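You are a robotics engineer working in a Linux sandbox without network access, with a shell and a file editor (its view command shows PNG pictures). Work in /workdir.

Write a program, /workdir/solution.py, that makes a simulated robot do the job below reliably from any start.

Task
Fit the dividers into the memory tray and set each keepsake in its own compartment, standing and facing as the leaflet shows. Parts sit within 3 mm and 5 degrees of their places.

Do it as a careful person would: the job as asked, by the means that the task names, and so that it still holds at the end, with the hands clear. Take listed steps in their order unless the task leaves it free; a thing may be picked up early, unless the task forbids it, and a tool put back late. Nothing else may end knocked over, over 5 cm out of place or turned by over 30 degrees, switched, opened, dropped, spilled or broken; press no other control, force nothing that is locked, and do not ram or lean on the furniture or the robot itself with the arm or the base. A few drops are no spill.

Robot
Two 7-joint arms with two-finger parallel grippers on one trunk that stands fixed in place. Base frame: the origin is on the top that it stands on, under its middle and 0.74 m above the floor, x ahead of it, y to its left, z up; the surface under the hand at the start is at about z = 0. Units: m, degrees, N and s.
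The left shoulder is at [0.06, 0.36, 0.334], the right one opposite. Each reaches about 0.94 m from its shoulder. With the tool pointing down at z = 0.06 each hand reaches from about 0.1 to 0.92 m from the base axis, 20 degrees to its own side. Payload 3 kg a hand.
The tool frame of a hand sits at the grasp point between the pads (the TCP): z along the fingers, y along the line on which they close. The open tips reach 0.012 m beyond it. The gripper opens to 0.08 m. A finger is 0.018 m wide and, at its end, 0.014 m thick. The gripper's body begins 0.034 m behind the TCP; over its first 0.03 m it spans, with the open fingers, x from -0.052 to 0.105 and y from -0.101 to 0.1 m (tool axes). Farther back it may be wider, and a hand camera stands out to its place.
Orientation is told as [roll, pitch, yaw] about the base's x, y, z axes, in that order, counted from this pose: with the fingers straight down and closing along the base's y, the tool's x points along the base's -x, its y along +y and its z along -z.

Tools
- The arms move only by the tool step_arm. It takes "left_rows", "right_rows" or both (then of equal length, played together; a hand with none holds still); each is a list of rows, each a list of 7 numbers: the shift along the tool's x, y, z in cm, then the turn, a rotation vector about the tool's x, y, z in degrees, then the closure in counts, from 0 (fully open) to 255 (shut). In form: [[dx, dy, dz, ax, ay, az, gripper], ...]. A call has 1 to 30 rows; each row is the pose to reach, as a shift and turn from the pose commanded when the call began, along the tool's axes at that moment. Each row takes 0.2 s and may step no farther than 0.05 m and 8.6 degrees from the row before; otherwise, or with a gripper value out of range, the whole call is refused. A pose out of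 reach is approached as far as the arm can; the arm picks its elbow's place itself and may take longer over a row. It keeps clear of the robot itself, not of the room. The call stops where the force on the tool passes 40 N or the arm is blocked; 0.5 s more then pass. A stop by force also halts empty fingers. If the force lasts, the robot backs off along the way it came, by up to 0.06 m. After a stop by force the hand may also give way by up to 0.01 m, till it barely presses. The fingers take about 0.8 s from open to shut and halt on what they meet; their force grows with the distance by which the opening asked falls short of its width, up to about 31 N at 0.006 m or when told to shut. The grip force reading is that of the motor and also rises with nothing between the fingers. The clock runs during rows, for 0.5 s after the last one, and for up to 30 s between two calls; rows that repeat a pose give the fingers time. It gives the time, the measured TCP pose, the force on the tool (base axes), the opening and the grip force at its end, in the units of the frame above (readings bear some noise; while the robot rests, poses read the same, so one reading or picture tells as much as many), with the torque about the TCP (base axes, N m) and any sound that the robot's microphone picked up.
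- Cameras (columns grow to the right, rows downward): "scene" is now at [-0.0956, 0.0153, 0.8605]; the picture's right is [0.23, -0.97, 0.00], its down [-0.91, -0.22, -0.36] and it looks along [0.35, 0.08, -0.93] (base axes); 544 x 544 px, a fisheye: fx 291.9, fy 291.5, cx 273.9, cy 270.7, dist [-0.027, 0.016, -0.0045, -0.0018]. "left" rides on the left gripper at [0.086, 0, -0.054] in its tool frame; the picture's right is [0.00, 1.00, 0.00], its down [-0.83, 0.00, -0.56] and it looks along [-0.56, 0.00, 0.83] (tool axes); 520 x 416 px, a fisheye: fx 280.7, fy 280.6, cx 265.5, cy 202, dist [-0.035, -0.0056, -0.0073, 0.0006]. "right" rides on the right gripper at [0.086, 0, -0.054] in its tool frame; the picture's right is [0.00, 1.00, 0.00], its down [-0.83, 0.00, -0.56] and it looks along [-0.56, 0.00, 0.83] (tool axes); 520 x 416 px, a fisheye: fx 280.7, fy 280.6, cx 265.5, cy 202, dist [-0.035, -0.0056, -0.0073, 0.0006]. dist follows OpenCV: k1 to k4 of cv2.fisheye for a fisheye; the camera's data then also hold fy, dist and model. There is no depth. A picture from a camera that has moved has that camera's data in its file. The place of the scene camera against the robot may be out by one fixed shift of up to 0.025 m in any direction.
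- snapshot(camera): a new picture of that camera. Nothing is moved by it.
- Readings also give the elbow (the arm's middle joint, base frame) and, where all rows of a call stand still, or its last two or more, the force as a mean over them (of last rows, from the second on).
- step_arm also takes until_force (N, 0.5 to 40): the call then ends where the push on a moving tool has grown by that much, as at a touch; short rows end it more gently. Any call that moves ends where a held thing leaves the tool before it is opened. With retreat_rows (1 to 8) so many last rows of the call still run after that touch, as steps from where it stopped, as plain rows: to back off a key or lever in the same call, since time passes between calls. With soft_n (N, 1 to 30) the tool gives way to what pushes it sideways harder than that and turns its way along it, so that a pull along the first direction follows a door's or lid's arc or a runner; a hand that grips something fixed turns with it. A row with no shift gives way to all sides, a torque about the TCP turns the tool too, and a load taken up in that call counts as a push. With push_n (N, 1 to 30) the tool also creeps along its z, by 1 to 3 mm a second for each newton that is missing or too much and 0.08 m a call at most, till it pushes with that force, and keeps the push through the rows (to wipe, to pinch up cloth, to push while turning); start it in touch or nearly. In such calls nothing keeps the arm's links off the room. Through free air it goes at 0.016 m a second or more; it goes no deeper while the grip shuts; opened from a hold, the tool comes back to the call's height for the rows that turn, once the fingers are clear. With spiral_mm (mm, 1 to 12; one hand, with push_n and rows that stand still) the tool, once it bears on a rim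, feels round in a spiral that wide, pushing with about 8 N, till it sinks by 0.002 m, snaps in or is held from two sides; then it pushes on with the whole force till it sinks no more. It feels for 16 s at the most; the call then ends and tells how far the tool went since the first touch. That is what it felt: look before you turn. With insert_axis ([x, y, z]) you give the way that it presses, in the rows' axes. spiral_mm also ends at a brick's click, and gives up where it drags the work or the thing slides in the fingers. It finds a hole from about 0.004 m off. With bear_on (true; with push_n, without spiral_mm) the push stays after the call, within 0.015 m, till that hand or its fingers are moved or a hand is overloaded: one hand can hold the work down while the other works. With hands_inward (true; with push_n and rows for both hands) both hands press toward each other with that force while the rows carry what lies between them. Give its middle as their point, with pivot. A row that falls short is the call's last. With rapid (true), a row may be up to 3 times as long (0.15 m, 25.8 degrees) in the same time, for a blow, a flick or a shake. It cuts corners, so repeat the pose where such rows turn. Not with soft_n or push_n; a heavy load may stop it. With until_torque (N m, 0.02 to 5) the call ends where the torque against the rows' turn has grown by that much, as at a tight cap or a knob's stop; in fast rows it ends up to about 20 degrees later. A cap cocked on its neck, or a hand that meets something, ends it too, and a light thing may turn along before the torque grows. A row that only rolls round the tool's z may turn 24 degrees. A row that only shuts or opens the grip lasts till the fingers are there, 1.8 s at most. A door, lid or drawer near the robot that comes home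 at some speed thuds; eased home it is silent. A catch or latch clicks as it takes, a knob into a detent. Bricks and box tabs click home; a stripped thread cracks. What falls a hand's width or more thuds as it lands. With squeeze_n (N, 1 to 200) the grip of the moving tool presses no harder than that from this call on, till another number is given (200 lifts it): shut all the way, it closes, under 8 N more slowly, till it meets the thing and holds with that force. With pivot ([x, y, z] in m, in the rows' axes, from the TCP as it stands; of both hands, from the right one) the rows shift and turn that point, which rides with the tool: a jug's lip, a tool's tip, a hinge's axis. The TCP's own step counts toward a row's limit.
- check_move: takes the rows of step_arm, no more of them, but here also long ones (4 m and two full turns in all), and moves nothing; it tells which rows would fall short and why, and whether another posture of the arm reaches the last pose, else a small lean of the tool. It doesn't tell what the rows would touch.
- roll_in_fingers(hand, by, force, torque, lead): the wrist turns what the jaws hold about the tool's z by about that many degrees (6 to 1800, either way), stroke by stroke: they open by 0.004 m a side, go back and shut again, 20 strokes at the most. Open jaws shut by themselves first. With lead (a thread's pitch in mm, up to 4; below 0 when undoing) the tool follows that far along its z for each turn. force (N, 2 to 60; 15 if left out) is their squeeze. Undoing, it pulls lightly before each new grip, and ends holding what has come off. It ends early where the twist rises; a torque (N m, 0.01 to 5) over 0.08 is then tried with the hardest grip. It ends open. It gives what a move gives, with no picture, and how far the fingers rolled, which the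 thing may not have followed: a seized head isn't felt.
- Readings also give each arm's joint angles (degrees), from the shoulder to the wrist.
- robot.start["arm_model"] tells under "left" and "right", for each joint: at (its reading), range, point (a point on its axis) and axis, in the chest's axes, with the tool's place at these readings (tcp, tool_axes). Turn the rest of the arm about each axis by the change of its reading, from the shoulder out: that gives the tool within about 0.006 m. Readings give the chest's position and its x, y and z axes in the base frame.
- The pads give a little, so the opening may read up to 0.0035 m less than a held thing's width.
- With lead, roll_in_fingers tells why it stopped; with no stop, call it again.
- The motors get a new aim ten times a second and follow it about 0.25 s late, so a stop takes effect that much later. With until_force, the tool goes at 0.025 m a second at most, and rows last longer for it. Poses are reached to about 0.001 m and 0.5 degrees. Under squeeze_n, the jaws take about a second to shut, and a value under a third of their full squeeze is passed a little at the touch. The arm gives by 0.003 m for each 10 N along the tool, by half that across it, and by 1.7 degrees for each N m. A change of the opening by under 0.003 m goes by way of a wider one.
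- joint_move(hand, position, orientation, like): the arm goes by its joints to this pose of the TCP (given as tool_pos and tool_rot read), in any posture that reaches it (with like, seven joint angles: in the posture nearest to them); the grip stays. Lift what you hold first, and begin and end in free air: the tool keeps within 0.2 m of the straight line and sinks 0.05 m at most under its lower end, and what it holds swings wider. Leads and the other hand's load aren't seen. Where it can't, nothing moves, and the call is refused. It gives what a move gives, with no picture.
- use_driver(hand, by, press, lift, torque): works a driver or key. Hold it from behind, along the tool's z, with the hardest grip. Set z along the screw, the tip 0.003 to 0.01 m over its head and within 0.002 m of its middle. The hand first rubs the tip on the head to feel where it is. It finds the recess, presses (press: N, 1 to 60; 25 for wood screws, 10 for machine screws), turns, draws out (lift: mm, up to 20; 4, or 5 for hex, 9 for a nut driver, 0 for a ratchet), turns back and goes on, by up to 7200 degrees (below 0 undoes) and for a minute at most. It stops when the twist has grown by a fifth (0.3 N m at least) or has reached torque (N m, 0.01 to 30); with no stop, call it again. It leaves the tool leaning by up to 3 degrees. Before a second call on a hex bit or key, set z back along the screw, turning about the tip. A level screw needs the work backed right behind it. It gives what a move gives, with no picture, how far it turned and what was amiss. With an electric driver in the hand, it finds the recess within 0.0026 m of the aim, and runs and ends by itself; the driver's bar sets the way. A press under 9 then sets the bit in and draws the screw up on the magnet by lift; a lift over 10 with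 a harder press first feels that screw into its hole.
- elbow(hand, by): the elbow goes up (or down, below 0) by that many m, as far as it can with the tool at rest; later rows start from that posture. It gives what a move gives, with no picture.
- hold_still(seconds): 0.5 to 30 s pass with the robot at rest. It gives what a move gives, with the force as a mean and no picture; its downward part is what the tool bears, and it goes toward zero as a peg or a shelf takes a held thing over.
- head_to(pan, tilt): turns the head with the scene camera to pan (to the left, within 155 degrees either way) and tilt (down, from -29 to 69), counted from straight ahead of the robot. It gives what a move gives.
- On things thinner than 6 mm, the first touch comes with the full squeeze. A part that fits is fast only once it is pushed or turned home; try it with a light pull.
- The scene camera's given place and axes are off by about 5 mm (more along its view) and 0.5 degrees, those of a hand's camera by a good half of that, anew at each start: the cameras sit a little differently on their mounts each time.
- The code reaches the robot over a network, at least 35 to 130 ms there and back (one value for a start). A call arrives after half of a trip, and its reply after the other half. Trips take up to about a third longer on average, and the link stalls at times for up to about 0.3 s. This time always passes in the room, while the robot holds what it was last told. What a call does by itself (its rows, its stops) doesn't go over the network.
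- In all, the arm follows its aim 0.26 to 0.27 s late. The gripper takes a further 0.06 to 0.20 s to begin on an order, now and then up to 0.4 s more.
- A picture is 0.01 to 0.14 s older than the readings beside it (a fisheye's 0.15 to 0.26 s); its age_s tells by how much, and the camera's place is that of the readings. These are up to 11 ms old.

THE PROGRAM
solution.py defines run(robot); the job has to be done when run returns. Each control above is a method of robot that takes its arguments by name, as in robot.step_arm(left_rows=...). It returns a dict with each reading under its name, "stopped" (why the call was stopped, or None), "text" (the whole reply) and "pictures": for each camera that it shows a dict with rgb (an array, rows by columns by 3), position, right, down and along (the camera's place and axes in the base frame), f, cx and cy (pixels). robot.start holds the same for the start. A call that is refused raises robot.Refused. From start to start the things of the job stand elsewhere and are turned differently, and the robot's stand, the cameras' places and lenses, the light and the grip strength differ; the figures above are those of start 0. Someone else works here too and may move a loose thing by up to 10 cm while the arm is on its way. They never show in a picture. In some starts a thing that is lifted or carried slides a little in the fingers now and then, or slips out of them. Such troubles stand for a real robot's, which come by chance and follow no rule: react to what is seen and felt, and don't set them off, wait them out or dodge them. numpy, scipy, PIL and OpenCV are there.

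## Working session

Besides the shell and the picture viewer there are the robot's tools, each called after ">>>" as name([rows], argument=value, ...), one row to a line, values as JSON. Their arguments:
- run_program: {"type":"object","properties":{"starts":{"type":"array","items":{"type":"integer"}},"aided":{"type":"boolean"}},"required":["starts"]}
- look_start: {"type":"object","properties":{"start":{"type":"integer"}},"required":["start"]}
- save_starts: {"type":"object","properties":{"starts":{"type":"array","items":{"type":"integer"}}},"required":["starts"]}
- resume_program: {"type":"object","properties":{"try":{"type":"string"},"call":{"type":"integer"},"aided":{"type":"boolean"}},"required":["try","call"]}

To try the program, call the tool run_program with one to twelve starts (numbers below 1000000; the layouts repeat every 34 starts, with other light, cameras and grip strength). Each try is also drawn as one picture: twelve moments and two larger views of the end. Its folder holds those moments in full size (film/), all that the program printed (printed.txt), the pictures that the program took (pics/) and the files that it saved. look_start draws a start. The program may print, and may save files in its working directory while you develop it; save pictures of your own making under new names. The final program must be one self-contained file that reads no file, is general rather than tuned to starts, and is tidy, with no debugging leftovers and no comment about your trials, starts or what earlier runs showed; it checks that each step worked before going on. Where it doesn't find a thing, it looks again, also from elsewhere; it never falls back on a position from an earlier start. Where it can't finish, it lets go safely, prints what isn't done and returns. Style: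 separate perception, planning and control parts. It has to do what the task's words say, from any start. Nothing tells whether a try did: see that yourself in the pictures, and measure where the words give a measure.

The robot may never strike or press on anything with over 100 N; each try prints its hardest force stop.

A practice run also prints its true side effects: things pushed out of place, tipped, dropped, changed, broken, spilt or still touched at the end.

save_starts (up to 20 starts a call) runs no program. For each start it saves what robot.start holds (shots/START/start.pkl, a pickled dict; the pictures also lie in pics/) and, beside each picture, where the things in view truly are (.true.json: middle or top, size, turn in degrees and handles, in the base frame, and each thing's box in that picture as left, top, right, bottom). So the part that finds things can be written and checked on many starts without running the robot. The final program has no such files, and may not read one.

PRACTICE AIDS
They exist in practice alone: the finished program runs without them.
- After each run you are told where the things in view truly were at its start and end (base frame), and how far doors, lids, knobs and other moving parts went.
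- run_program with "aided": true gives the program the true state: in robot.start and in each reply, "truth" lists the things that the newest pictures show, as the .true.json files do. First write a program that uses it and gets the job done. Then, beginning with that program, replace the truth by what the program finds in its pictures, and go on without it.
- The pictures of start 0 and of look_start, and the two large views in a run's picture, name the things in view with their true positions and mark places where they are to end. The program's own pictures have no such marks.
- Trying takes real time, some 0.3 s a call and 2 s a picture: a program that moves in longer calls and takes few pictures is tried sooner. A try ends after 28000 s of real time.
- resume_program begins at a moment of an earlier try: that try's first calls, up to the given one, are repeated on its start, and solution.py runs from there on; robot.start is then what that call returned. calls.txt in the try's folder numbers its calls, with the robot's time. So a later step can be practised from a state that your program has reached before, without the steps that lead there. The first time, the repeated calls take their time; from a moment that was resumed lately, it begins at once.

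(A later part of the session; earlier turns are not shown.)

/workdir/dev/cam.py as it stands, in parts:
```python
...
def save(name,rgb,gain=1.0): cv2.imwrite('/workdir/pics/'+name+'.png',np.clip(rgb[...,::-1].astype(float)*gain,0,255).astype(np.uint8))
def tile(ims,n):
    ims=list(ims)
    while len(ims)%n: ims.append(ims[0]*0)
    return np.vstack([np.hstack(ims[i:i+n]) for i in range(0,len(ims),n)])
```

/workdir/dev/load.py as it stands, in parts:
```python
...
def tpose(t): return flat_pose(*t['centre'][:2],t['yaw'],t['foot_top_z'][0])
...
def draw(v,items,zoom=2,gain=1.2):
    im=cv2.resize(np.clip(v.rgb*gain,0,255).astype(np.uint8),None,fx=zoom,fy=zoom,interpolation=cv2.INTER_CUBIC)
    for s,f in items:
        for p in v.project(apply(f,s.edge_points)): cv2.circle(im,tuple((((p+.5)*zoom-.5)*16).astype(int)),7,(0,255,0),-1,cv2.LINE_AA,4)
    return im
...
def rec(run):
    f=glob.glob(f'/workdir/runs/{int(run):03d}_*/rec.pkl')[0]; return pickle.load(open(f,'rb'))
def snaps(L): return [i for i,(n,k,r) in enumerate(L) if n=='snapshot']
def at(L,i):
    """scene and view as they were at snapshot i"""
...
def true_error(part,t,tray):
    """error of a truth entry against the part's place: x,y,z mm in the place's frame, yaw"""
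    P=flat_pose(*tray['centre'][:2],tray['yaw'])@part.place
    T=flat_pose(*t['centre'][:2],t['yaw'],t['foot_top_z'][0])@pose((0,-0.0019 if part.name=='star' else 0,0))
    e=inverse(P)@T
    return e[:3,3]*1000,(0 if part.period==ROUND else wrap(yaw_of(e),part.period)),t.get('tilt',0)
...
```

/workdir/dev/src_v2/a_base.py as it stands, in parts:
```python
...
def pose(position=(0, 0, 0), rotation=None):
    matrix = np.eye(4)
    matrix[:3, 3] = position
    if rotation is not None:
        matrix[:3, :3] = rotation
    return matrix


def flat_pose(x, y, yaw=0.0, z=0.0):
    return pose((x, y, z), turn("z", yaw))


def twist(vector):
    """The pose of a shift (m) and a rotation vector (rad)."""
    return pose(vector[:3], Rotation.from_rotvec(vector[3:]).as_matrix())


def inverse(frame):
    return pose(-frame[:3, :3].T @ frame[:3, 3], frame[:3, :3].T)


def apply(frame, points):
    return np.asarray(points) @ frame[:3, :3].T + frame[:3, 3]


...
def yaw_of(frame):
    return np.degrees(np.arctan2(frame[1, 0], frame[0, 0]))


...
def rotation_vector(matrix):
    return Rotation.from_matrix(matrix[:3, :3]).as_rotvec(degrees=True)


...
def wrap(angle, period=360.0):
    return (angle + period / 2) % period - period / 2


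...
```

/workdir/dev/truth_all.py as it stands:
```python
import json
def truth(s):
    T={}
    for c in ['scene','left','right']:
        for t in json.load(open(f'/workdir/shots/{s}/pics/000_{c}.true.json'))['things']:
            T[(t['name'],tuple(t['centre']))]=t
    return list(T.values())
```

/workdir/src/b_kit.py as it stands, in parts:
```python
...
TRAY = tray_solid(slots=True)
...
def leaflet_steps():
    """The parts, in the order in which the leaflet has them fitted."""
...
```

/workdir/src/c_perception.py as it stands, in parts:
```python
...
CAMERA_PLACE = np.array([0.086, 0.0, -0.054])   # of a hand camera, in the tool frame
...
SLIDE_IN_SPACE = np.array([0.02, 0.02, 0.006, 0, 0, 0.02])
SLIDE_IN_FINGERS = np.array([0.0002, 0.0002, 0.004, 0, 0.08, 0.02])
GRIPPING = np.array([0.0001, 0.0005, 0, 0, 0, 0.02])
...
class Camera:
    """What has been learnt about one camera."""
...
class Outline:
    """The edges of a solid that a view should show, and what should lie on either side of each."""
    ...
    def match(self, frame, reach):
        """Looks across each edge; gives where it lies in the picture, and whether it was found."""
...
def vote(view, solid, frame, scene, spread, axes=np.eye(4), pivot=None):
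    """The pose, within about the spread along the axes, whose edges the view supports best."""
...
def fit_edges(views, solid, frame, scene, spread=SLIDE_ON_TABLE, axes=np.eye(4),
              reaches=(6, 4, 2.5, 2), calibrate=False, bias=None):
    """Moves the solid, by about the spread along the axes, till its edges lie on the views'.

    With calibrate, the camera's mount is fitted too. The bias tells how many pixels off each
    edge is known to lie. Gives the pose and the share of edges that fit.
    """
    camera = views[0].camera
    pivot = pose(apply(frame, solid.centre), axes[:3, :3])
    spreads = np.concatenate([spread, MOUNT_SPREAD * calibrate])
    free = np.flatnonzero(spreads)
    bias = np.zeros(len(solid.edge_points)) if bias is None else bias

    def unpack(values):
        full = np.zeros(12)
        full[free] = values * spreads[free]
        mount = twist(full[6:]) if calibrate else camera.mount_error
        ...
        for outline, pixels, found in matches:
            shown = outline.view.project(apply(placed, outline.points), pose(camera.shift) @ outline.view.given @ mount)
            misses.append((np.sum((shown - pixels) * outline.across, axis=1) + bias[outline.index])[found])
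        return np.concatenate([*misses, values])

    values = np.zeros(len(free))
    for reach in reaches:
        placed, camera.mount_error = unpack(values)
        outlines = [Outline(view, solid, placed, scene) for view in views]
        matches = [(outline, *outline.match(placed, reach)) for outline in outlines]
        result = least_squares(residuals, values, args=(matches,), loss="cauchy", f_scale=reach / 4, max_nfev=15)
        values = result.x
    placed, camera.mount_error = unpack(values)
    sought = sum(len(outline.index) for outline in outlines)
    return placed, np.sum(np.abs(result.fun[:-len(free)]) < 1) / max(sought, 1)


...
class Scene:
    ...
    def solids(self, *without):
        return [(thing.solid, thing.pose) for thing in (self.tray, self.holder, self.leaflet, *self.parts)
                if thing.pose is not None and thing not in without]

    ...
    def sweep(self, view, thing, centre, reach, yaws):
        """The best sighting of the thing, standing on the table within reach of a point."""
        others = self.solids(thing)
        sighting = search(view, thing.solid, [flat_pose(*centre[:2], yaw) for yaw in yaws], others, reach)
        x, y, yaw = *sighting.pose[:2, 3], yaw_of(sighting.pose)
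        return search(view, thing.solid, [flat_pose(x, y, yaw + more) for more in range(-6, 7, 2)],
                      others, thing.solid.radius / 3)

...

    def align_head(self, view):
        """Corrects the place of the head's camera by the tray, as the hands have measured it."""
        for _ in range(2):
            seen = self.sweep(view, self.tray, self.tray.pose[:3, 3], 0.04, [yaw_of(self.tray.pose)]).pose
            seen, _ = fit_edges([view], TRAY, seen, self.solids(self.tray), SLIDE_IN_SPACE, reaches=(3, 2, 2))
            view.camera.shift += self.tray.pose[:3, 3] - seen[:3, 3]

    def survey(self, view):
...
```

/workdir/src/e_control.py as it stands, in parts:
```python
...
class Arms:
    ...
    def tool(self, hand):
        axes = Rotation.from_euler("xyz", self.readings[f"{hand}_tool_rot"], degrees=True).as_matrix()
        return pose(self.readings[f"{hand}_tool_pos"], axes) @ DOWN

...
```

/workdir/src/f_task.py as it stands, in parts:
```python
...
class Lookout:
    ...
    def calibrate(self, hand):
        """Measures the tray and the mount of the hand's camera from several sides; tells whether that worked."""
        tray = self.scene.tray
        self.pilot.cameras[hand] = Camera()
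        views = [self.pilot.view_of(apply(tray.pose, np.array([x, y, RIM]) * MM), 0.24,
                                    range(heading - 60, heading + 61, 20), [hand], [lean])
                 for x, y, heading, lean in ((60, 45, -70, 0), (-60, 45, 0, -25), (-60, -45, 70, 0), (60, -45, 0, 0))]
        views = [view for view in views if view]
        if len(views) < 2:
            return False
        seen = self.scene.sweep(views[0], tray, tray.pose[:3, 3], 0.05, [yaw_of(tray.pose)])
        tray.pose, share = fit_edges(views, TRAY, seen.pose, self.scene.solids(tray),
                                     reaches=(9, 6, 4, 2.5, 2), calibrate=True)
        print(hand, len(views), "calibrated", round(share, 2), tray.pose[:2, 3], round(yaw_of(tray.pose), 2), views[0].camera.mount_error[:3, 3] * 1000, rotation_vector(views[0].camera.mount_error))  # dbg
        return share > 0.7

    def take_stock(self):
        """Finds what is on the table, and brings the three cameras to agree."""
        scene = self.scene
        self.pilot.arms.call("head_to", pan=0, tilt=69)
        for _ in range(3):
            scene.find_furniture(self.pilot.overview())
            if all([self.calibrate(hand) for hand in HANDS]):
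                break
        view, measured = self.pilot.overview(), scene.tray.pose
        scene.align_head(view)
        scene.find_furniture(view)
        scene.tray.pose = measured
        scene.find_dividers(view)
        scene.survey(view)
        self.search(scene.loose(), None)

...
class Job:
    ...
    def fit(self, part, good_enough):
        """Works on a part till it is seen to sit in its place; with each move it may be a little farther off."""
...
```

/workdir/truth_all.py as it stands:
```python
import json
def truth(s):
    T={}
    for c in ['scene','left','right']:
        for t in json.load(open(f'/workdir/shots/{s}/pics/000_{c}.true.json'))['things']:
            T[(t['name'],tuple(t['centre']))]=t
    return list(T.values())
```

```bash
cd /workdir; export OMP_NUM_THREADS=1 OPENBLAS_NUM_THREADS=1; cat > /tmp/a.py <<'E'
exec(open('/workdir/dev/load.py').read())
for s in range(0,34,2):
    T=truth(s)
    if s==0: print([t['name'] for t in T])
    D=[t for t in T if t['name'] in('long divider','short divider')]
    c=np.mean([t['centre'] for t in D],axis=0); H=flat_pose(*c[:2],D[0]['yaw'])
    print(s,H[:2,3].round(2),round(yaw_of(H)),[(t['name'][0],*(apply(inverse(H),tpose(t)[:3,3])[:2]*1000).round(0).astype(int).tolist(),round(wrap(t['yaw']-yaw_of(H),180))) for t in D])
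E
python /tmp/a.py; head -50 runs/020_start36/notes.txt | cut -c1-150
```

```text
['memory tray', 'long divider', 'long divider', 'short divider', 'short divider', 'short divider', 'beach photo block', 'yellow star', 'toy lighthouse', 'toy boat', 'brass compass', 'toy beach hut', 'sand bottle', 'sunset photo block', 'toy pail', 'tray leaflet']
0 [0.38 0.44] -61 [('l', 0, 42, 0), ('l', -1, 84, 0), ('s', 0, -84, 0), ('s', 1, -42, 0), ('s', 0, 0, 0)]
2 [0.4  0.49] -97 [('l', 0, 42, 0), ('l', 0, 84, 0), ('s', 0, -84, 0), ('s', 0, -42, 0), ('s', 0, 0, 0)]
4 [0.32 0.55] -70 [('l', 0, 42, 0), ('l', 0, 84, 0), ('s', 0, -84, 0), ('s', 1, -42, 0), ('s', 0, 0, 0)]
6 [0.26 0.54] -73 [('l', 0, 42, 0), ('l', 0, 84, 0), ('s', -1, -84, 0), ('s', 0, -42, 0), ('s', 0, 0, 0)]
8 [0.44 0.33] -102 [('l', 0, 42, 0), ('l', 0, 84, 0), ('s', 0, -84, 0), ('s', 0, -42, 0), ('s', 0, 0, 0)]
10 [0.21 0.18] -62 [('l', 0, 42, 0), ('l', 0, 84, 0), ('s', -1, -84, 0), ('s', 0, -42, 0), ('s', 0, 0, 0)]
12 [0.32 0.53] -110 [('l', 0, 42, 0), ('l', -1, 84, 0), ('s', 1, -84, 0), ('s', 0, -42, 0), ('s', 0, 0, 0)]
14 [0.37 0.45] -78 [('l', 0, 42, 0), ('l', -1, 84, 0), ('s', 1, -84, 0), ('s', 0, -42, 0), ('s', 0, 0, 0)]
16 [0.19 0.06] -71 [('l', 0, 43, 0), ('l', 0, 84, 0), ('s', 0, -84, 0), ('s', 0, -42, 0), ('s', 0, 0, 0)]
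18 [0.32 0.34] -57 [('l', 0, 42, 0), ('l', 0, 83, 0), ('s', 0, -84, 0), ('s', 0, -42, 0), ('s', 0, 0, 0)]
20 [0.37 0.49] -104 [('l', 0, 42, 0), ('l', 0, 84, 0), ('s', 0, -84, 0), ('s', 0, -42, 0), ('s', 0, 0, 0)]
22 [0.31 0.3 ] -77 [('l', -1, 42, 0), ('l', -1, 84, 0), ('s', 1, -84, 0), ('s', 1, -42, 0), ('s', 0, 0, 0)]
24 [0.34 0.45] -99 [('l', 0, 42, 0), ('l', -1, 84, 0), ('s', 1, -84, 0), ('s', 0, -42, 0), ('s', 0, 0, 0)]
26 [0.32 0.33] -92 [('l', 0, 42, 0), ('l', 0, 84, 0), ('s', 1, -84, 0), ('s', 0, -42, 0), ('s', 0, 0, 0)]
28 [0.37 0.42] -67 [('l', 0, 42, 0), ('l', 0, 84, 0), ('s', 0, -84, 0), ('s', 0, -42, 0), ('s', 1, 0, 0)]
30 [0.37 0.39] -90 [('l', 0, 42, 0), ('l', 0, 84, 0), ('s', 1, -84, 0), ('s', 0, -42, 0), ('s', 0, 0, 0)]
32 [0.24 0.11] -87 [('l', 0, 42, 0), ('l', 1, 84, 0), ('s', -1, -84, 0), ('s', 0, -42, 0), ('s', 0, 0, 0)]
[17] left 3 calibrated 0.9 [0.3249 0.1848] -92.89 [0.7102 0.7182 0.9172] [0.1884 0.1084 0.0337]
[33] right 4 calibrated 0.61 [0.3234 0.1783] -91.01 [-2.1171 -1.8873  0.8548] [ 0.1399  0.8795 -1.6838]
[47] left 3 calibrated 0.9 [0.325  0.1847] -92.85 [0.6561 0.4213 0.7366] [ 0.1427  0.1088 -0.023 ]
[63] right 4 calibrated 0.62 [0.3233 0.1782] -91.01 [-2.3928 -1.9779  0.9492] [ 0.109   0.9307 -1.6937]
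[77] left 3 calibrated 0.89 [0.3251 0.1848] -93.02 [1.2918 0.4938 0.9653] [ 0.1572 -0.0272  0.1031]
[93] right 4 calibrated 0.57 [0.3236 0.1783] -91.19 [-1.6798 -0.6219  0.5202] [ 0.336   0.8017 -1.4638]
[96] long divider left 9.2 True Grip(width=4, tips=11, angle=0, x=93, y=0, cost=6) 0
[100]   see long divider [479.2 486.9   6. ] 83.21 c3.0 v0.59 e0.91
[103]   see long divider [478.8 484.1   6. ] 83.23 c3.4 v0.50 e0.96
[107]   gripped 0.0033 4 [ 0.4 -1.  -0.9]
[114]   tray [325.5 184.7] -93.07 0.93
[114]   held [ 0.1 -0.   0.3] [-0.  0.  0.] 0.76 0.79
[117]   tray [325.6 184.5] -93.06 0.92
[117]   held [0.1 0.  0.4] [-0.   0.1 -0. ] 0.8 0.82
[119]    over [ 1.1 -0.4 27.8  1.  -0.6 35.8] [ 0.9 -0.1  0.6] [ 0.03  0.   -0.03]
[120]    in [ 1.  -0.4 21.6  0.9 -0.1 28.3] [ 1.4 -0.5  1.4] [-0.    0.2   0.06]
[123]   tray [325.7 184.3] -93.1 0.77
[123]   held [ 0.2 -0.   0.3] [-0.   0.1 -0. ] 0.78 0.78
[125]    over [ 0.7  0.7 28.4  0.6  0.7 36.4] [ 0.  -0.3 -0.6] [0.01 0.   0.05]
[126]    in [ 1.3  0.7 23.   1.2  0.8 28.8] [ 0.1 -0.1  1.9] [-0.01  0.31  0.01]
[129]   tray [325.9 184.3] -93.11 0.78
[129]   held [ 0.1 -0.   0.3] [-0.   0.1 -0. ] 0.81 0.78
[131]    over [ 0.9 -0.3 27.7  0.8 -0.3 35.8] [-0.8  0.2 -0.1] [0.01 0.02 0.03]
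[132]    in [ 0.9 -1.  19.1  0.8 -1.  27.2] [ 0.5  0.2 -0.1] [ 0.   -0.07  0.01]
[134]    over [-0.4 -0.6 19.6 -0.6 -0.1 28.1] [ 3.3 -0.7  0.3] [ 0.01 -0.06  0.07]
[135]    in [-1.  -1.6 18.1 -1.  -0.3 19.2] [-0.3 -0.4 -0.6] [ 0.   -0.01 -0.02]
[136]    stop: stopped in row 16 (left hand): the force on the tool changed by as much as was asked; the commanded pose now l
[137]    home [-1.3 -1.2 -1.  -1.3 -0.2 -0.8] [ 0.3 -0.6  0.3] [ 0.01  0.   -0.04]
[146]   tray [319.9 186.2] -91.13 0.92
[146]   error long divider [-1.2  0.4 -3.5] [-0.   2.   0.2] 0.53
[149]   tray [323.7 180.6] -91.01 0.9
[149]   error long divider [-0.3 -0.1  0.3] [-0.  -0.4  0.1] 0.86
[149] long divider right 9.0 True Grip(width=4, tips=11, angle=0, x=-93, y=0, cost=5) 15
[152]   see long divider [433.3 500.1   6. ] 84.81 c2.6 v1.00 e0.96
[153] long divider: the arm can't reach there
[153] long divider left 8.1 True Grip(width=4, tips=11, angle=0, x=40, y=0, cost=3) 15
[160]   see long divider [437.6 491.9   6. ] 83.18 c2.5 v0.75 e0.91
[163]   see long divider [438. 496.   6.] 83.15 c2.7 v0.75 e0.92
[167]   gripped 0.0032 4 [ 0.7 -0.6 -1.2]
[174]   tray [325.5 186.5] -92.77 0.89
[174]   held [-0.  -0.   4.3] [ 0. -0.  0.] 0.91 0.88
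[177]   tray [325.5 186.5] -92.74 0.89
[177]   held [-0.   0.   5.6] [ 0.  -0.1 -0. ] 0.84 0.8
[178]    over [ 1.  -0.2 27.9  0.9 -0.9 36.1] [-0.   0.9 -0.7] [-0.04 -0.   -0.01]
[179]    in [ 1.1  0.3 19.5  1.  -0.4 28.2] [0.8 0.1 0.2] [ 0.   -0.03 -0.04]
[181]    over [-0.2  1.2 20.1 -0.3  0.5 28.3] [1.  0.6 0.5] [-0.03 -0.03  0.02]
[182]    in [-0.1  1.6 19.7 -0.1  0.9 20.9] [-0.4 -0.1  0.4] [-0.03 -0.03 -0.02]
[183]    stop: stopped in row 16 (left hand): the force on the tool changed by as much as was asked; the commanded pose now l
[184]    home [-0.2  1.7  1.3 -0.2  1.1  0.7] [ 0.3 -0.3 -0.8] [ 0.   -0.02  0.03]
[193]   tray [320.  186.7] -91.1 0.86
```

```bash
cd /workdir; export OMP_NUM_THREADS=1 OPENBLAS_NUM_THREADS=1; grep -h calibrated runs/020*/notes.txt | cut -c1-140; cat > /tmp/a.py <<'E'
exec(open('/workdir/dev/load.py').read())
L=pickle.load(open('runs/020_start36/rec.pkl','rb'))
S=[i for i in snaps(L) if 17<i<=33]; ims=[]
for i in S:
    sc,v=at(L,i); t=[x for x in L[i][2]['truth'] if x['name']=='memory tray'][0]
    f,sh=fit_edges([v],TRAY,tpose(t),sc.solids(sc.tray),reaches=(9,6,4,2.5,2))
    print(i,t['centre'],t['yaw'],f[:2,3],round(yaw_of(f),2),round(sh,2),v.tool[:3,3],L[i][2]['pictures']['right']['position']-apply(v.tool,CAMERA_PLACE), sc.tray.pose[:2,3],yaw_of(sc.tray.pose))
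    ims.append(draw(v,[(TRAY,tpose(t))],zoom=1))
save('m',tile(ims,2))
E
python /tmp/a.py
```

```text
[23] left 4 calibrated 0.91 [0.3225 0.1256] -89.73 [ 4.9415  2.3645 -3.1166] [ 0.0108  0.2939 -0.2996]
[38] right 4 calibrated 0.94 [0.3224 0.1253] -89.86 [-2.2501  2.3555 -4.0034] [-0.2719 -0.009   0.2893]
[18] left 3 calibrated 0.93 [0.3515 0.2422] -1.23 [-0.3343 -2.4241 -5.9918] [-0.1113  0.2543  0.1984]
[34] right 4 calibrated 0.93 [0.3515 0.2422] -1.26 [ 0.6667 -1.2907 -1.8102] [-0.2293  0.2017 -0.1192]
[17] left 3 calibrated 0.9 [0.3249 0.1848] -92.89 [0.7102 0.7182 0.9172] [0.1884 0.1084 0.0337]
[33] right 4 calibrated 0.61 [0.3234 0.1783] -91.01 [-2.1171 -1.8873  0.8548] [ 0.1399  0.8795 -1.6838]
[47] left 3 calibrated 0.9 [0.325  0.1847] -92.85 [0.6561 0.4213 0.7366] [ 0.1427  0.1088 -0.023 ]
[63] right 4 calibrated 0.62 [0.3233 0.1782] -91.01 [-2.3928 -1.9779  0.9492] [ 0.109   0.9307 -1.6937]
[77] left 3 calibrated 0.89 [0.3251 0.1848] -93.02 [1.2918 0.4938 0.9653] [ 0.1572 -0.0272  0.1031]
[93] right 4 calibrated 0.57 [0.3236 0.1783] -91.19 [-1.6798 -0.6219  0.5202] [ 0.336   0.8017 -1.4638]
[21] left 4 calibrated 0.93 [0.3997 0.0524] -101.36 [ 1.9672 -1.559   0.0188] [ 0.0701  0.1737 -0.0733]
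[36] right 4 calibrated 0.94 [0.4001 0.0524] -101.54 [ 2.1452  3.8872 -3.7982] [-0.0335 -0.1787  0.4154]
[18] left 3 calibrated 0.91 [0.3724 0.2105] 171.9 [ 0.9137 -0.0843 -3.9073] [-0.2672  0.3336 -0.3039]
[34] right 4 calibrated 0.88 [0.3723 0.2104] 171.72 [-1.6161  3.6165 -1.5487] [-0.2915  0.0596 -0.2099]
[22] left 4 calibrated 0.92 [0.3566 0.2179] -89.97 [1.6442 1.9694 4.3908] [0.081  0.1548 0.3552]
[37] right 4 calibrated 0.89 [0.3568 0.2181] -89.94 [ 2.1348 -0.8671  3.0265] [ 0.2338  0.303  -0.3063]
[14] left 2 calibrated 0.94 [0.2745 0.2   ] -105.66 [-0.0225 -1.6137  2.1422] [-0.302   0.1969 -0.1221]
[30] right 4 calibrated 0.9 [0.2745 0.2003] -105.82 [-1.1847 -0.5179  1.9931] [-0.2051 -0.2074  0.2029]
[22] left 4 calibrated 0.95 [ 0.3363 -0.0898] -90.02 [ 1.1182 -0.038  -4.1697] [ 0.0007 -0.1037 -0.0437]
[40] right 4 calibrated 0.92 [ 0.3364 -0.0898] -90.0 [-0.5112  1.6267 -3.6851] [-0.208  -0.0838 -0.0477]
[17] left 3 calibrated 0.91 [0.326  0.1906] -81.89 [-2.2639  0.727   0.2788] [-0.2335  0.2126  0.3329]
[32] right 4 calibrated 0.92 [0.3261 0.1906] -81.89 [ 1.0807 -0.9929 -6.6127] [-0.0165 -0.0714  0.2835]
[23] left 4 calibrated 0.93 [0.3544 0.2155] -89.73 [ 0.4258 -1.3406 -1.1381] [-0.0313  0.1006 -0.273 ]
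[38] right 4 calibrated 0.93 [0.3545 0.2154] -89.72 [ 2.7038 -0.6466 -7.3687] [ 0.1567  0.0873 -0.0902]
[22] left 4 calibrated 0.93 [ 0.2862 -0.2402] -90.03 [-0.277  -1.2108 -4.9124] [0.1794 0.2249 0.1408]
[33] right 2 calibrated 0.9 [ 0.286  -0.2404] -90.23 [ 2.862  2.624 -2.193] [ 0.1875 -0.0228 -0.1683]
[24] left 4 calibrated 0.93 [0.3354 0.11  ] -89.96 [ 1.7667 -2.3526 -2.6963] [ 0.0531  0.0906 -0.0071]
[39] right 4 calibrated 0.93 [0.336  0.1102] -90.05 [-2.6847 -0.8378  1.1935] [ 0.0492  0.3488 -0.0047]
23 [0.325, 0.185, 0.017] -93.0 [0.3225 0.1795] -92.91 0.77 [0.3977 0.1593 0.1789] [-0.      0.0016  0.0005] [0.3249 0.1848] -92.89475311238444
27 [0.325, 0.185, 0.017] -93.0 [0.3296 0.1865] -91.28 0.39 [0.2925 0.1743 0.1452] [-0.0003  0.0012  0.0001] [0.3249 0.1848] -92.89475311238444
30 [0.325, 0.185, 0.017] -93.0 [0.3233 0.1913] -93.12 0.6 [0.2834 0.1979 0.1789] [-0.0001  0.0013  0.0003] [0.3249 0.1848] -92.89475311238444
33 [0.325, 0.185, 0.017] -93.0 [0.3286 0.1904] -92.87 0.59 [0.2399 0.0955 0.1794] [0.0001 0.0011 0.0001] [0.3249 0.1848] -92.89475311238444
```

View /workdir/pics/m.png

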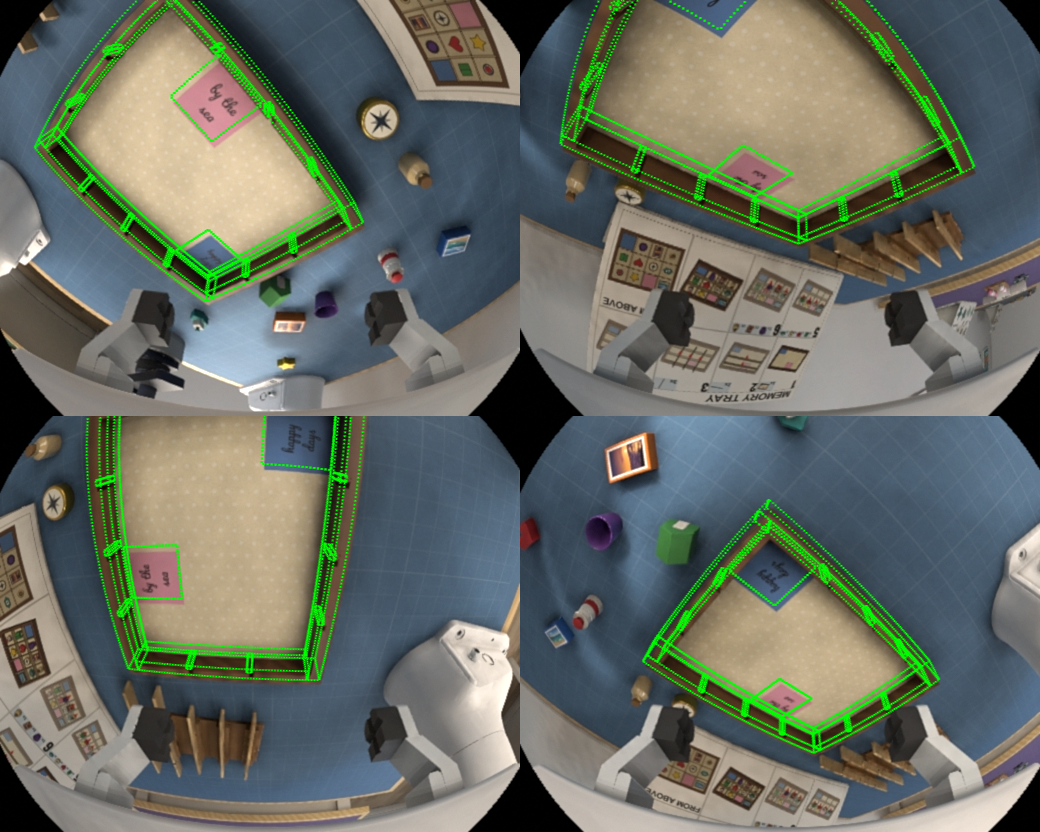

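```bash
cd /workdir; export OMP_NUM_THREADS=1 OPENBLAS_NUM_THREADS=1; python - <<'E'
import re
p='src/c_perception.py'; s=open(p).read()
s=s.replace('''              reaches=(6, 4, 2.5, 2), calibrate=False, bias=None):
    """Moves the solid, by about the spread along the axes, till its edges lie on the views'.

    With calibrate, the camera's mount is fitted too. The bias tells how many pixels off each
    edge is known to lie. Gives the pose and the share of edges that fit.
    """
    camera = views[0].camera
    pivot''','''              reaches=(6, 4, 2.5, 2), apparent=None, bias=None):
    """Moves the solid, by about the spread along the axes, till its edges lie on the views'.

    Given the solid's apparent pose in each view, the camera's mount is fitted too. The bias tells
    how many pixels off each edge is known to lie. Gives the pose and the share of edges that fit.
    """
    camera, calibrate = views[0].camera, apparent is not None
    pivot''')
s=s.replace('''        outlines = [Outline(view, solid, placed, scene) for view in views]
        matches = [(outline, *outline.match(placed, reach)) for outline in outlines]
''','''        shown, apparent = apparent or [placed] * len(views), None
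        outlines = [Outline(view, solid, seen, scene) for view, seen in zip(views, shown)]
        matches = [(outline, *outline.match(seen, reach)) for outline, seen in zip(outlines, shown)]
''')
s=s.replace('''    def align_head(self, view):
        """Corrects the place of the head's camera by the tray, as the hands have measured it."""
        for _ in range(2):
            seen = self.sweep(view, self.tray, self.tray.pose[:3, 3], 0.04, [yaw_of(self.tray.pose)]).pose
            seen, _ = fit_edges([view], TRAY, seen, self.solids(self.tray), SLIDE_IN_SPACE, reaches=(3, 2, 2))
            view.camera.shift += self.tray.pose[:3, 3] - seen[:3, 3]
''','''    def apparent_tray(self, view):
        """Where the tray seems to be to a camera that isn't quite where it is believed to be."""
        others = self.solids(self.tray)
        seen = self.sweep(view, self.tray, self.tray.pose[:3, 3], 0.05, [yaw_of(self.tray.pose)]).pose
        seen = vote(view, TRAY, seen, others, SEEMING, pivot=seen[:3, 3])
        return fit_edges([view], TRAY, seen, others, SLIDE_IN_SPACE, reaches=(4, 3, 2))[0]

    def align_hand(self, views):
        """Measures the tray and the mount of a hand's camera from several views; tells whether they agree."""
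        apparent = [self.apparent_tray(view) for view in views]
        frame, share = fit_edges(views, TRAY, flat_pose(*apparent[0][:2, 3], yaw_of(apparent[0])),
                                 self.solids(self.tray), reaches=(6, 6, 4, 2.5, 2), apparent=apparent)
        print(len(views), "calibrated", round(share, 2), frame[:2, 3], round(yaw_of(frame), 2), views[0].camera.mount_error[:3, 3] * 1000, rotation_vector(views[0].camera.mount_error))  # dbg
        self.tray.pose = frame
        return share > 0.75

    def align_head(self, view):
        """Corrects the place of the head's camera by the tray, as the hands have measured it."""
        for _ in range(2):
            view.camera.shift += self.tray.pose[:3, 3] - self.apparent_tray(view)[:3, 3]
''')
s=s.replace('''SLIDE_IN_FINGERS = ''','''SEEMING = np.array([0.003, 0.003, 0.005, 0, 0, 0.015])
SLIDE_IN_FINGERS = ''',1)
open(p,'w').write(s)
p='src/f_task.py'; s=open(p).read()
a=s.index('        if len(views) < 2:\n            return False'); b=s.index('    def take_stock')
s=s[:a]+'        return len(views) > 1 and self.scene.align_hand(views)\n\n'+s[b:]
open(p,'w').write(s)
E
cat > dev/t_cal.py <<'E'
exec(open('/workdir/dev/load.py').read())
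import re
_p=print
rng=np.random.default_rng(1)
for d in sorted(glob.glob(f'runs/{sys.argv[1]}*')):
    L=pickle.load(open(d+'/rec.pkl','rb')); marks=[int(re.match(r'\[(\d+)',l).group(1)) for l in open(d+'/notes.txt') if 'calibrated' in l][:2]
    S=snaps(L); last=S[0]; out=[]
    for m in marks:
        idx=[i for i in S if last<i<=m]; last=m
        for trial in range(2):
            sc,_=at(L,idx[0]); views=[at(L,i)[1] for i in idx]; cam=Camera(tint=views[0].camera.tint)
            extra=twist(np.r_[rng.normal(0,0.004,3),rng.normal(0,0.005,3)]*trial)
            for v in views: v.camera=cam; v.given=v.given@extra
            got=[]; print=lambda *a: got.append(a)
            t=time.time(); sc.align_hand(views); t=time.time()-t
            T=[x for i in idx for x in L[i][2].get('truth',[]) if x['name']=='memory tray'][0]
            out.append(f"{got[0][2]:.2f} {((sc.tray.pose[:2,3]-T['centre'][:2])*1000).round(1)} {wrap(yaw_of(sc.tray.pose)-T['yaw']):.1f} {t:.0f}s")
    _p(d[5:],*out,sep=' | ',flush=True); del L
E
timeout 560 python dev/t_cal.py 020
```

```text
020_start34 | 0.91 [ 0.5 -0.4] 0.3 7s | 0.91 [ 0.5 -0.4] 0.3 6s | 0.94 [ 0.4 -0.7] 0.1 8s | 0.94 [ 0.4 -0.7] 0.1 6s
020_start35 | 0.93 [-0.5  0.2] -0.2 5s | 0.93 [-0.5  0.2] -0.2 5s | 0.93 [-0.5  0.2] -0.3 7s | 0.93 [-0.5  0.2] -0.3 7s
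020_start36 | 0.90 [-0.1 -0.3] 0.1 5s | 0.90 [-0.1 -0.3] 0.1 5s | 0.92 [ 0.1 -0.2] 0.1 7s | 0.92 [ 0.1 -0.2] 0.1 7s
020_start37 | 0.93 [-0.3  0.4] -0.4 7s | 0.93 [-0.3  0.4] -0.4 7s | 0.94 [0.1 0.4] -0.5 7s | 0.94 [0.1 0.4] -0.5 7s
020_start38 | 0.91 [-0.6 -0.5] -0.1 5s | 0.91 [-0.6 -0.5] -0.1 5s | 0.88 [-0.7 -0.6] -0.3 7s | 0.88 [-0.7 -0.6] -0.3 8s
020_start39 | 0.92 [-0.4 -0.1] 0.0 8s | 0.92 [-0.4 -0.1] 0.0 7s | 0.89 [-0.2  0.1] 0.1 6s | 0.89 [-0.2  0.1] 0.1 7s
020_start40 | 0.94 [-0.5  0. ] 0.3 3s | 0.94 [-0.5 -0. ] 0.4 3s | 0.90 [-0.5  0.3] 0.2 6s | 0.90 [-0.5  0.3] 0.2 7s
020_start44 | 0.95 [0.3 0.2] -0.0 7s | 0.95 [0.3 0.2] -0.0 7s | 0.92 [0.4 0.2] 0.0 6s | 0.92 [0.4 0.2] 0.0 7s
020_start45 | 0.92 [-0.   0.6] 0.1 5s | 0.92 [-0.   0.6] 0.1 5s | 0.92 [0.1 0.6] 0.1 8s | 0.92 [0.1 0.6] 0.1 7s
020_start49 | 0.93 [-0.6 -0.5] 0.3 8s | 0.93 [-0.6 -0.5] 0.3 7s | 0.94 [-0.5 -0.6] 0.3 7s | 0.93 [-0.6 -0.6] 0.3 8s
020_start50 | 0.92 [ 0.1 -0.2] -0.0 7s | 0.93 [ 0.1 -0.2] -0.0 7s | 0.90 [-0.  -0.4] -0.2 4s | 0.91 [-0.  -0.4] -0.2 4s
020_start62 | 0.93 [-0.6 -0. ] 0.0 7s | 0.93 [-0.6  0. ] 0.0 7s | 0.93 [-0.   0.2] -0.0 7s | 0.93 [-0.   0.2] -0.0 8s
```

```bash
cd /workdir; export OMP_NUM_THREADS=1 OPENBLAS_NUM_THREADS=1; cat > /tmp/a.py <<'E'
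exec(open('/workdir/dev/load.py').read())
import re
for d in sorted(glob.glob('runs/020*')):
    N=[(int(re.match(r'\[(\d+)',l).group(1)),l.split('] ',1)[1].strip()) for l in open(d+'/notes.txt') if re.match(r'\[\d+\] ',l)]
    st=[i for i,t in N if re.match(r'beach hut (left|right)',t)]
    if not st: continue
    L=pickle.load(open(d+'/rec.pkl','rb'))
    dn=[i for i,t in N if i>st[0] and t.startswith('down')]
    if not dn: continue
    i=dn[0]; part=[p for p in leaflet_steps() if p.name=='beach hut'][0]; h=[t for j,t in N if j==st[0] and t.startswith('beach hut')][0].split()[2]
    out=[]
    for j in range(i,i+4):
        T=L[j][2].get('truth',[]); t=[x for x in T if x['name']=='toy beach hut']; tr=[x for x in T if x['name']=='memory tray']
        if t and tr:
            e,y,tl=true_error(part,t[0],tr[0]); out.append(f"{e.round(1)} {y:.0f} t{tl} w{L[j][2].get(h+'_grip_width')}")
    print(d[5:],[t for j,t in N if j==i][0][:40],*out,sep=' | ')
print(t[0])
E
python /tmp/a.py
```

```text
020_start34 | down 0.0084 [-0.2 -1.1  9.5] | [-0.  -1.6  9. ] 0 t1 w0.0272 | [-2.  -1.6  0. ] -9 t0 w0.0322 | [-2.  -1.6  0. ] -9 t0 w0.0322 | [-2.  -1.6  0. ] -9 t0 w0.0322
020_start35 | down 0.0062 [-0.  -0.1  5.2] | [ 0.  -0.4  5. ] 0 t2 w0.0273 | [11.  -1.2  0. ] -4 t0 w0.0322 | [11.  -1.2  0. ] -4 t0 w0.0322 | [11.  -1.2  0. ] -4 t0 w0.0322
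020_start37 | down 0.0091 [-0.5 -0.6  9.7] | [ 1.9 -0.9  9. ] 0 t0 w0.0274 | [ 3.3 -2.7  0. ] 0 t0 w0.0324 | [ 3.3 -2.7  0. ] 0 t0 w0.0324 | [ 3.3 -2.7  0. ] 0 t0 w0.0324
020_start39 | down 0.0081 [0.1 0.3 8.2] | [ 0.  -0.4  7. ] 0 t2 w0.0272 | [-7.  -1.5  0. ] -2 t0 w0.0321 | [-7.  -1.5  0. ] -2 t0 w0.0321 | [-7.  -1.5  0. ] -2 t0 w0.0321
020_start40 | down 0.008 [-0.3 -0.6  7.8] | [-1.2 -0.7  7. ] 0 t3 w0.0273 | [-5.1 -1.8  0. ] -6 t0 w0.0326 | [-5.1 -1.8  0. ] -6 t0 w0.0326 | [-5.1 -1.8  0. ] -6 t0 w0.0326
020_start44 | down 0.0061 [ 0.2 -0.1  5.5] | [-1.  1.  5.] 2 t2 w0.0273 | [3. 0. 0.] 1 t0 w0.032 | [3. 0. 0.] 1 t0 w0.032 | [3. 0. 0.] 1 t0 w0.032
020_start45 | down 0.0069 [-0.  -0.1  6.8] | [-0.2 -0.9  7. ] 2 t0 w0.0274 | [-0.2 -0.9  0. ] 2 t0 w0.0323 | [-0.2 -0.9  0. ] 2 t0 w0.0323 | [-0.2 -0.9  0. ] 2 t0 w0.0323
020_start49 | down 0.0059 [-0.2  0.1  7.4] | [ 0. -1.  8.] -1 t1 w0.0273 | [2. 0. 0.] -1 t0 w0.0321 | [2. 0. 0.] -1 t0 w0.0321 | [2. 0. 0.] -1 t0 w0.0321
020_start50 | down 0.0061 [ 0.  -0.3  5.8] | [0. 1. 5.] -1 t2 w0.0272 | [-5.  2.  0.] -4 t0 w0.032 | [-5.  2.  0.] -4 t0 w0.032 | [-5.  2.  0.] -4 t0 w0.032
{'name': 'toy beach hut', 'centre': [0.29, -0.327, 0.026], 'size': [0.03, 0.028, 0.033], 'yaw': 86.0, 'tilt': 0, 'foot_top_z': [0.01, 0.043]}
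```

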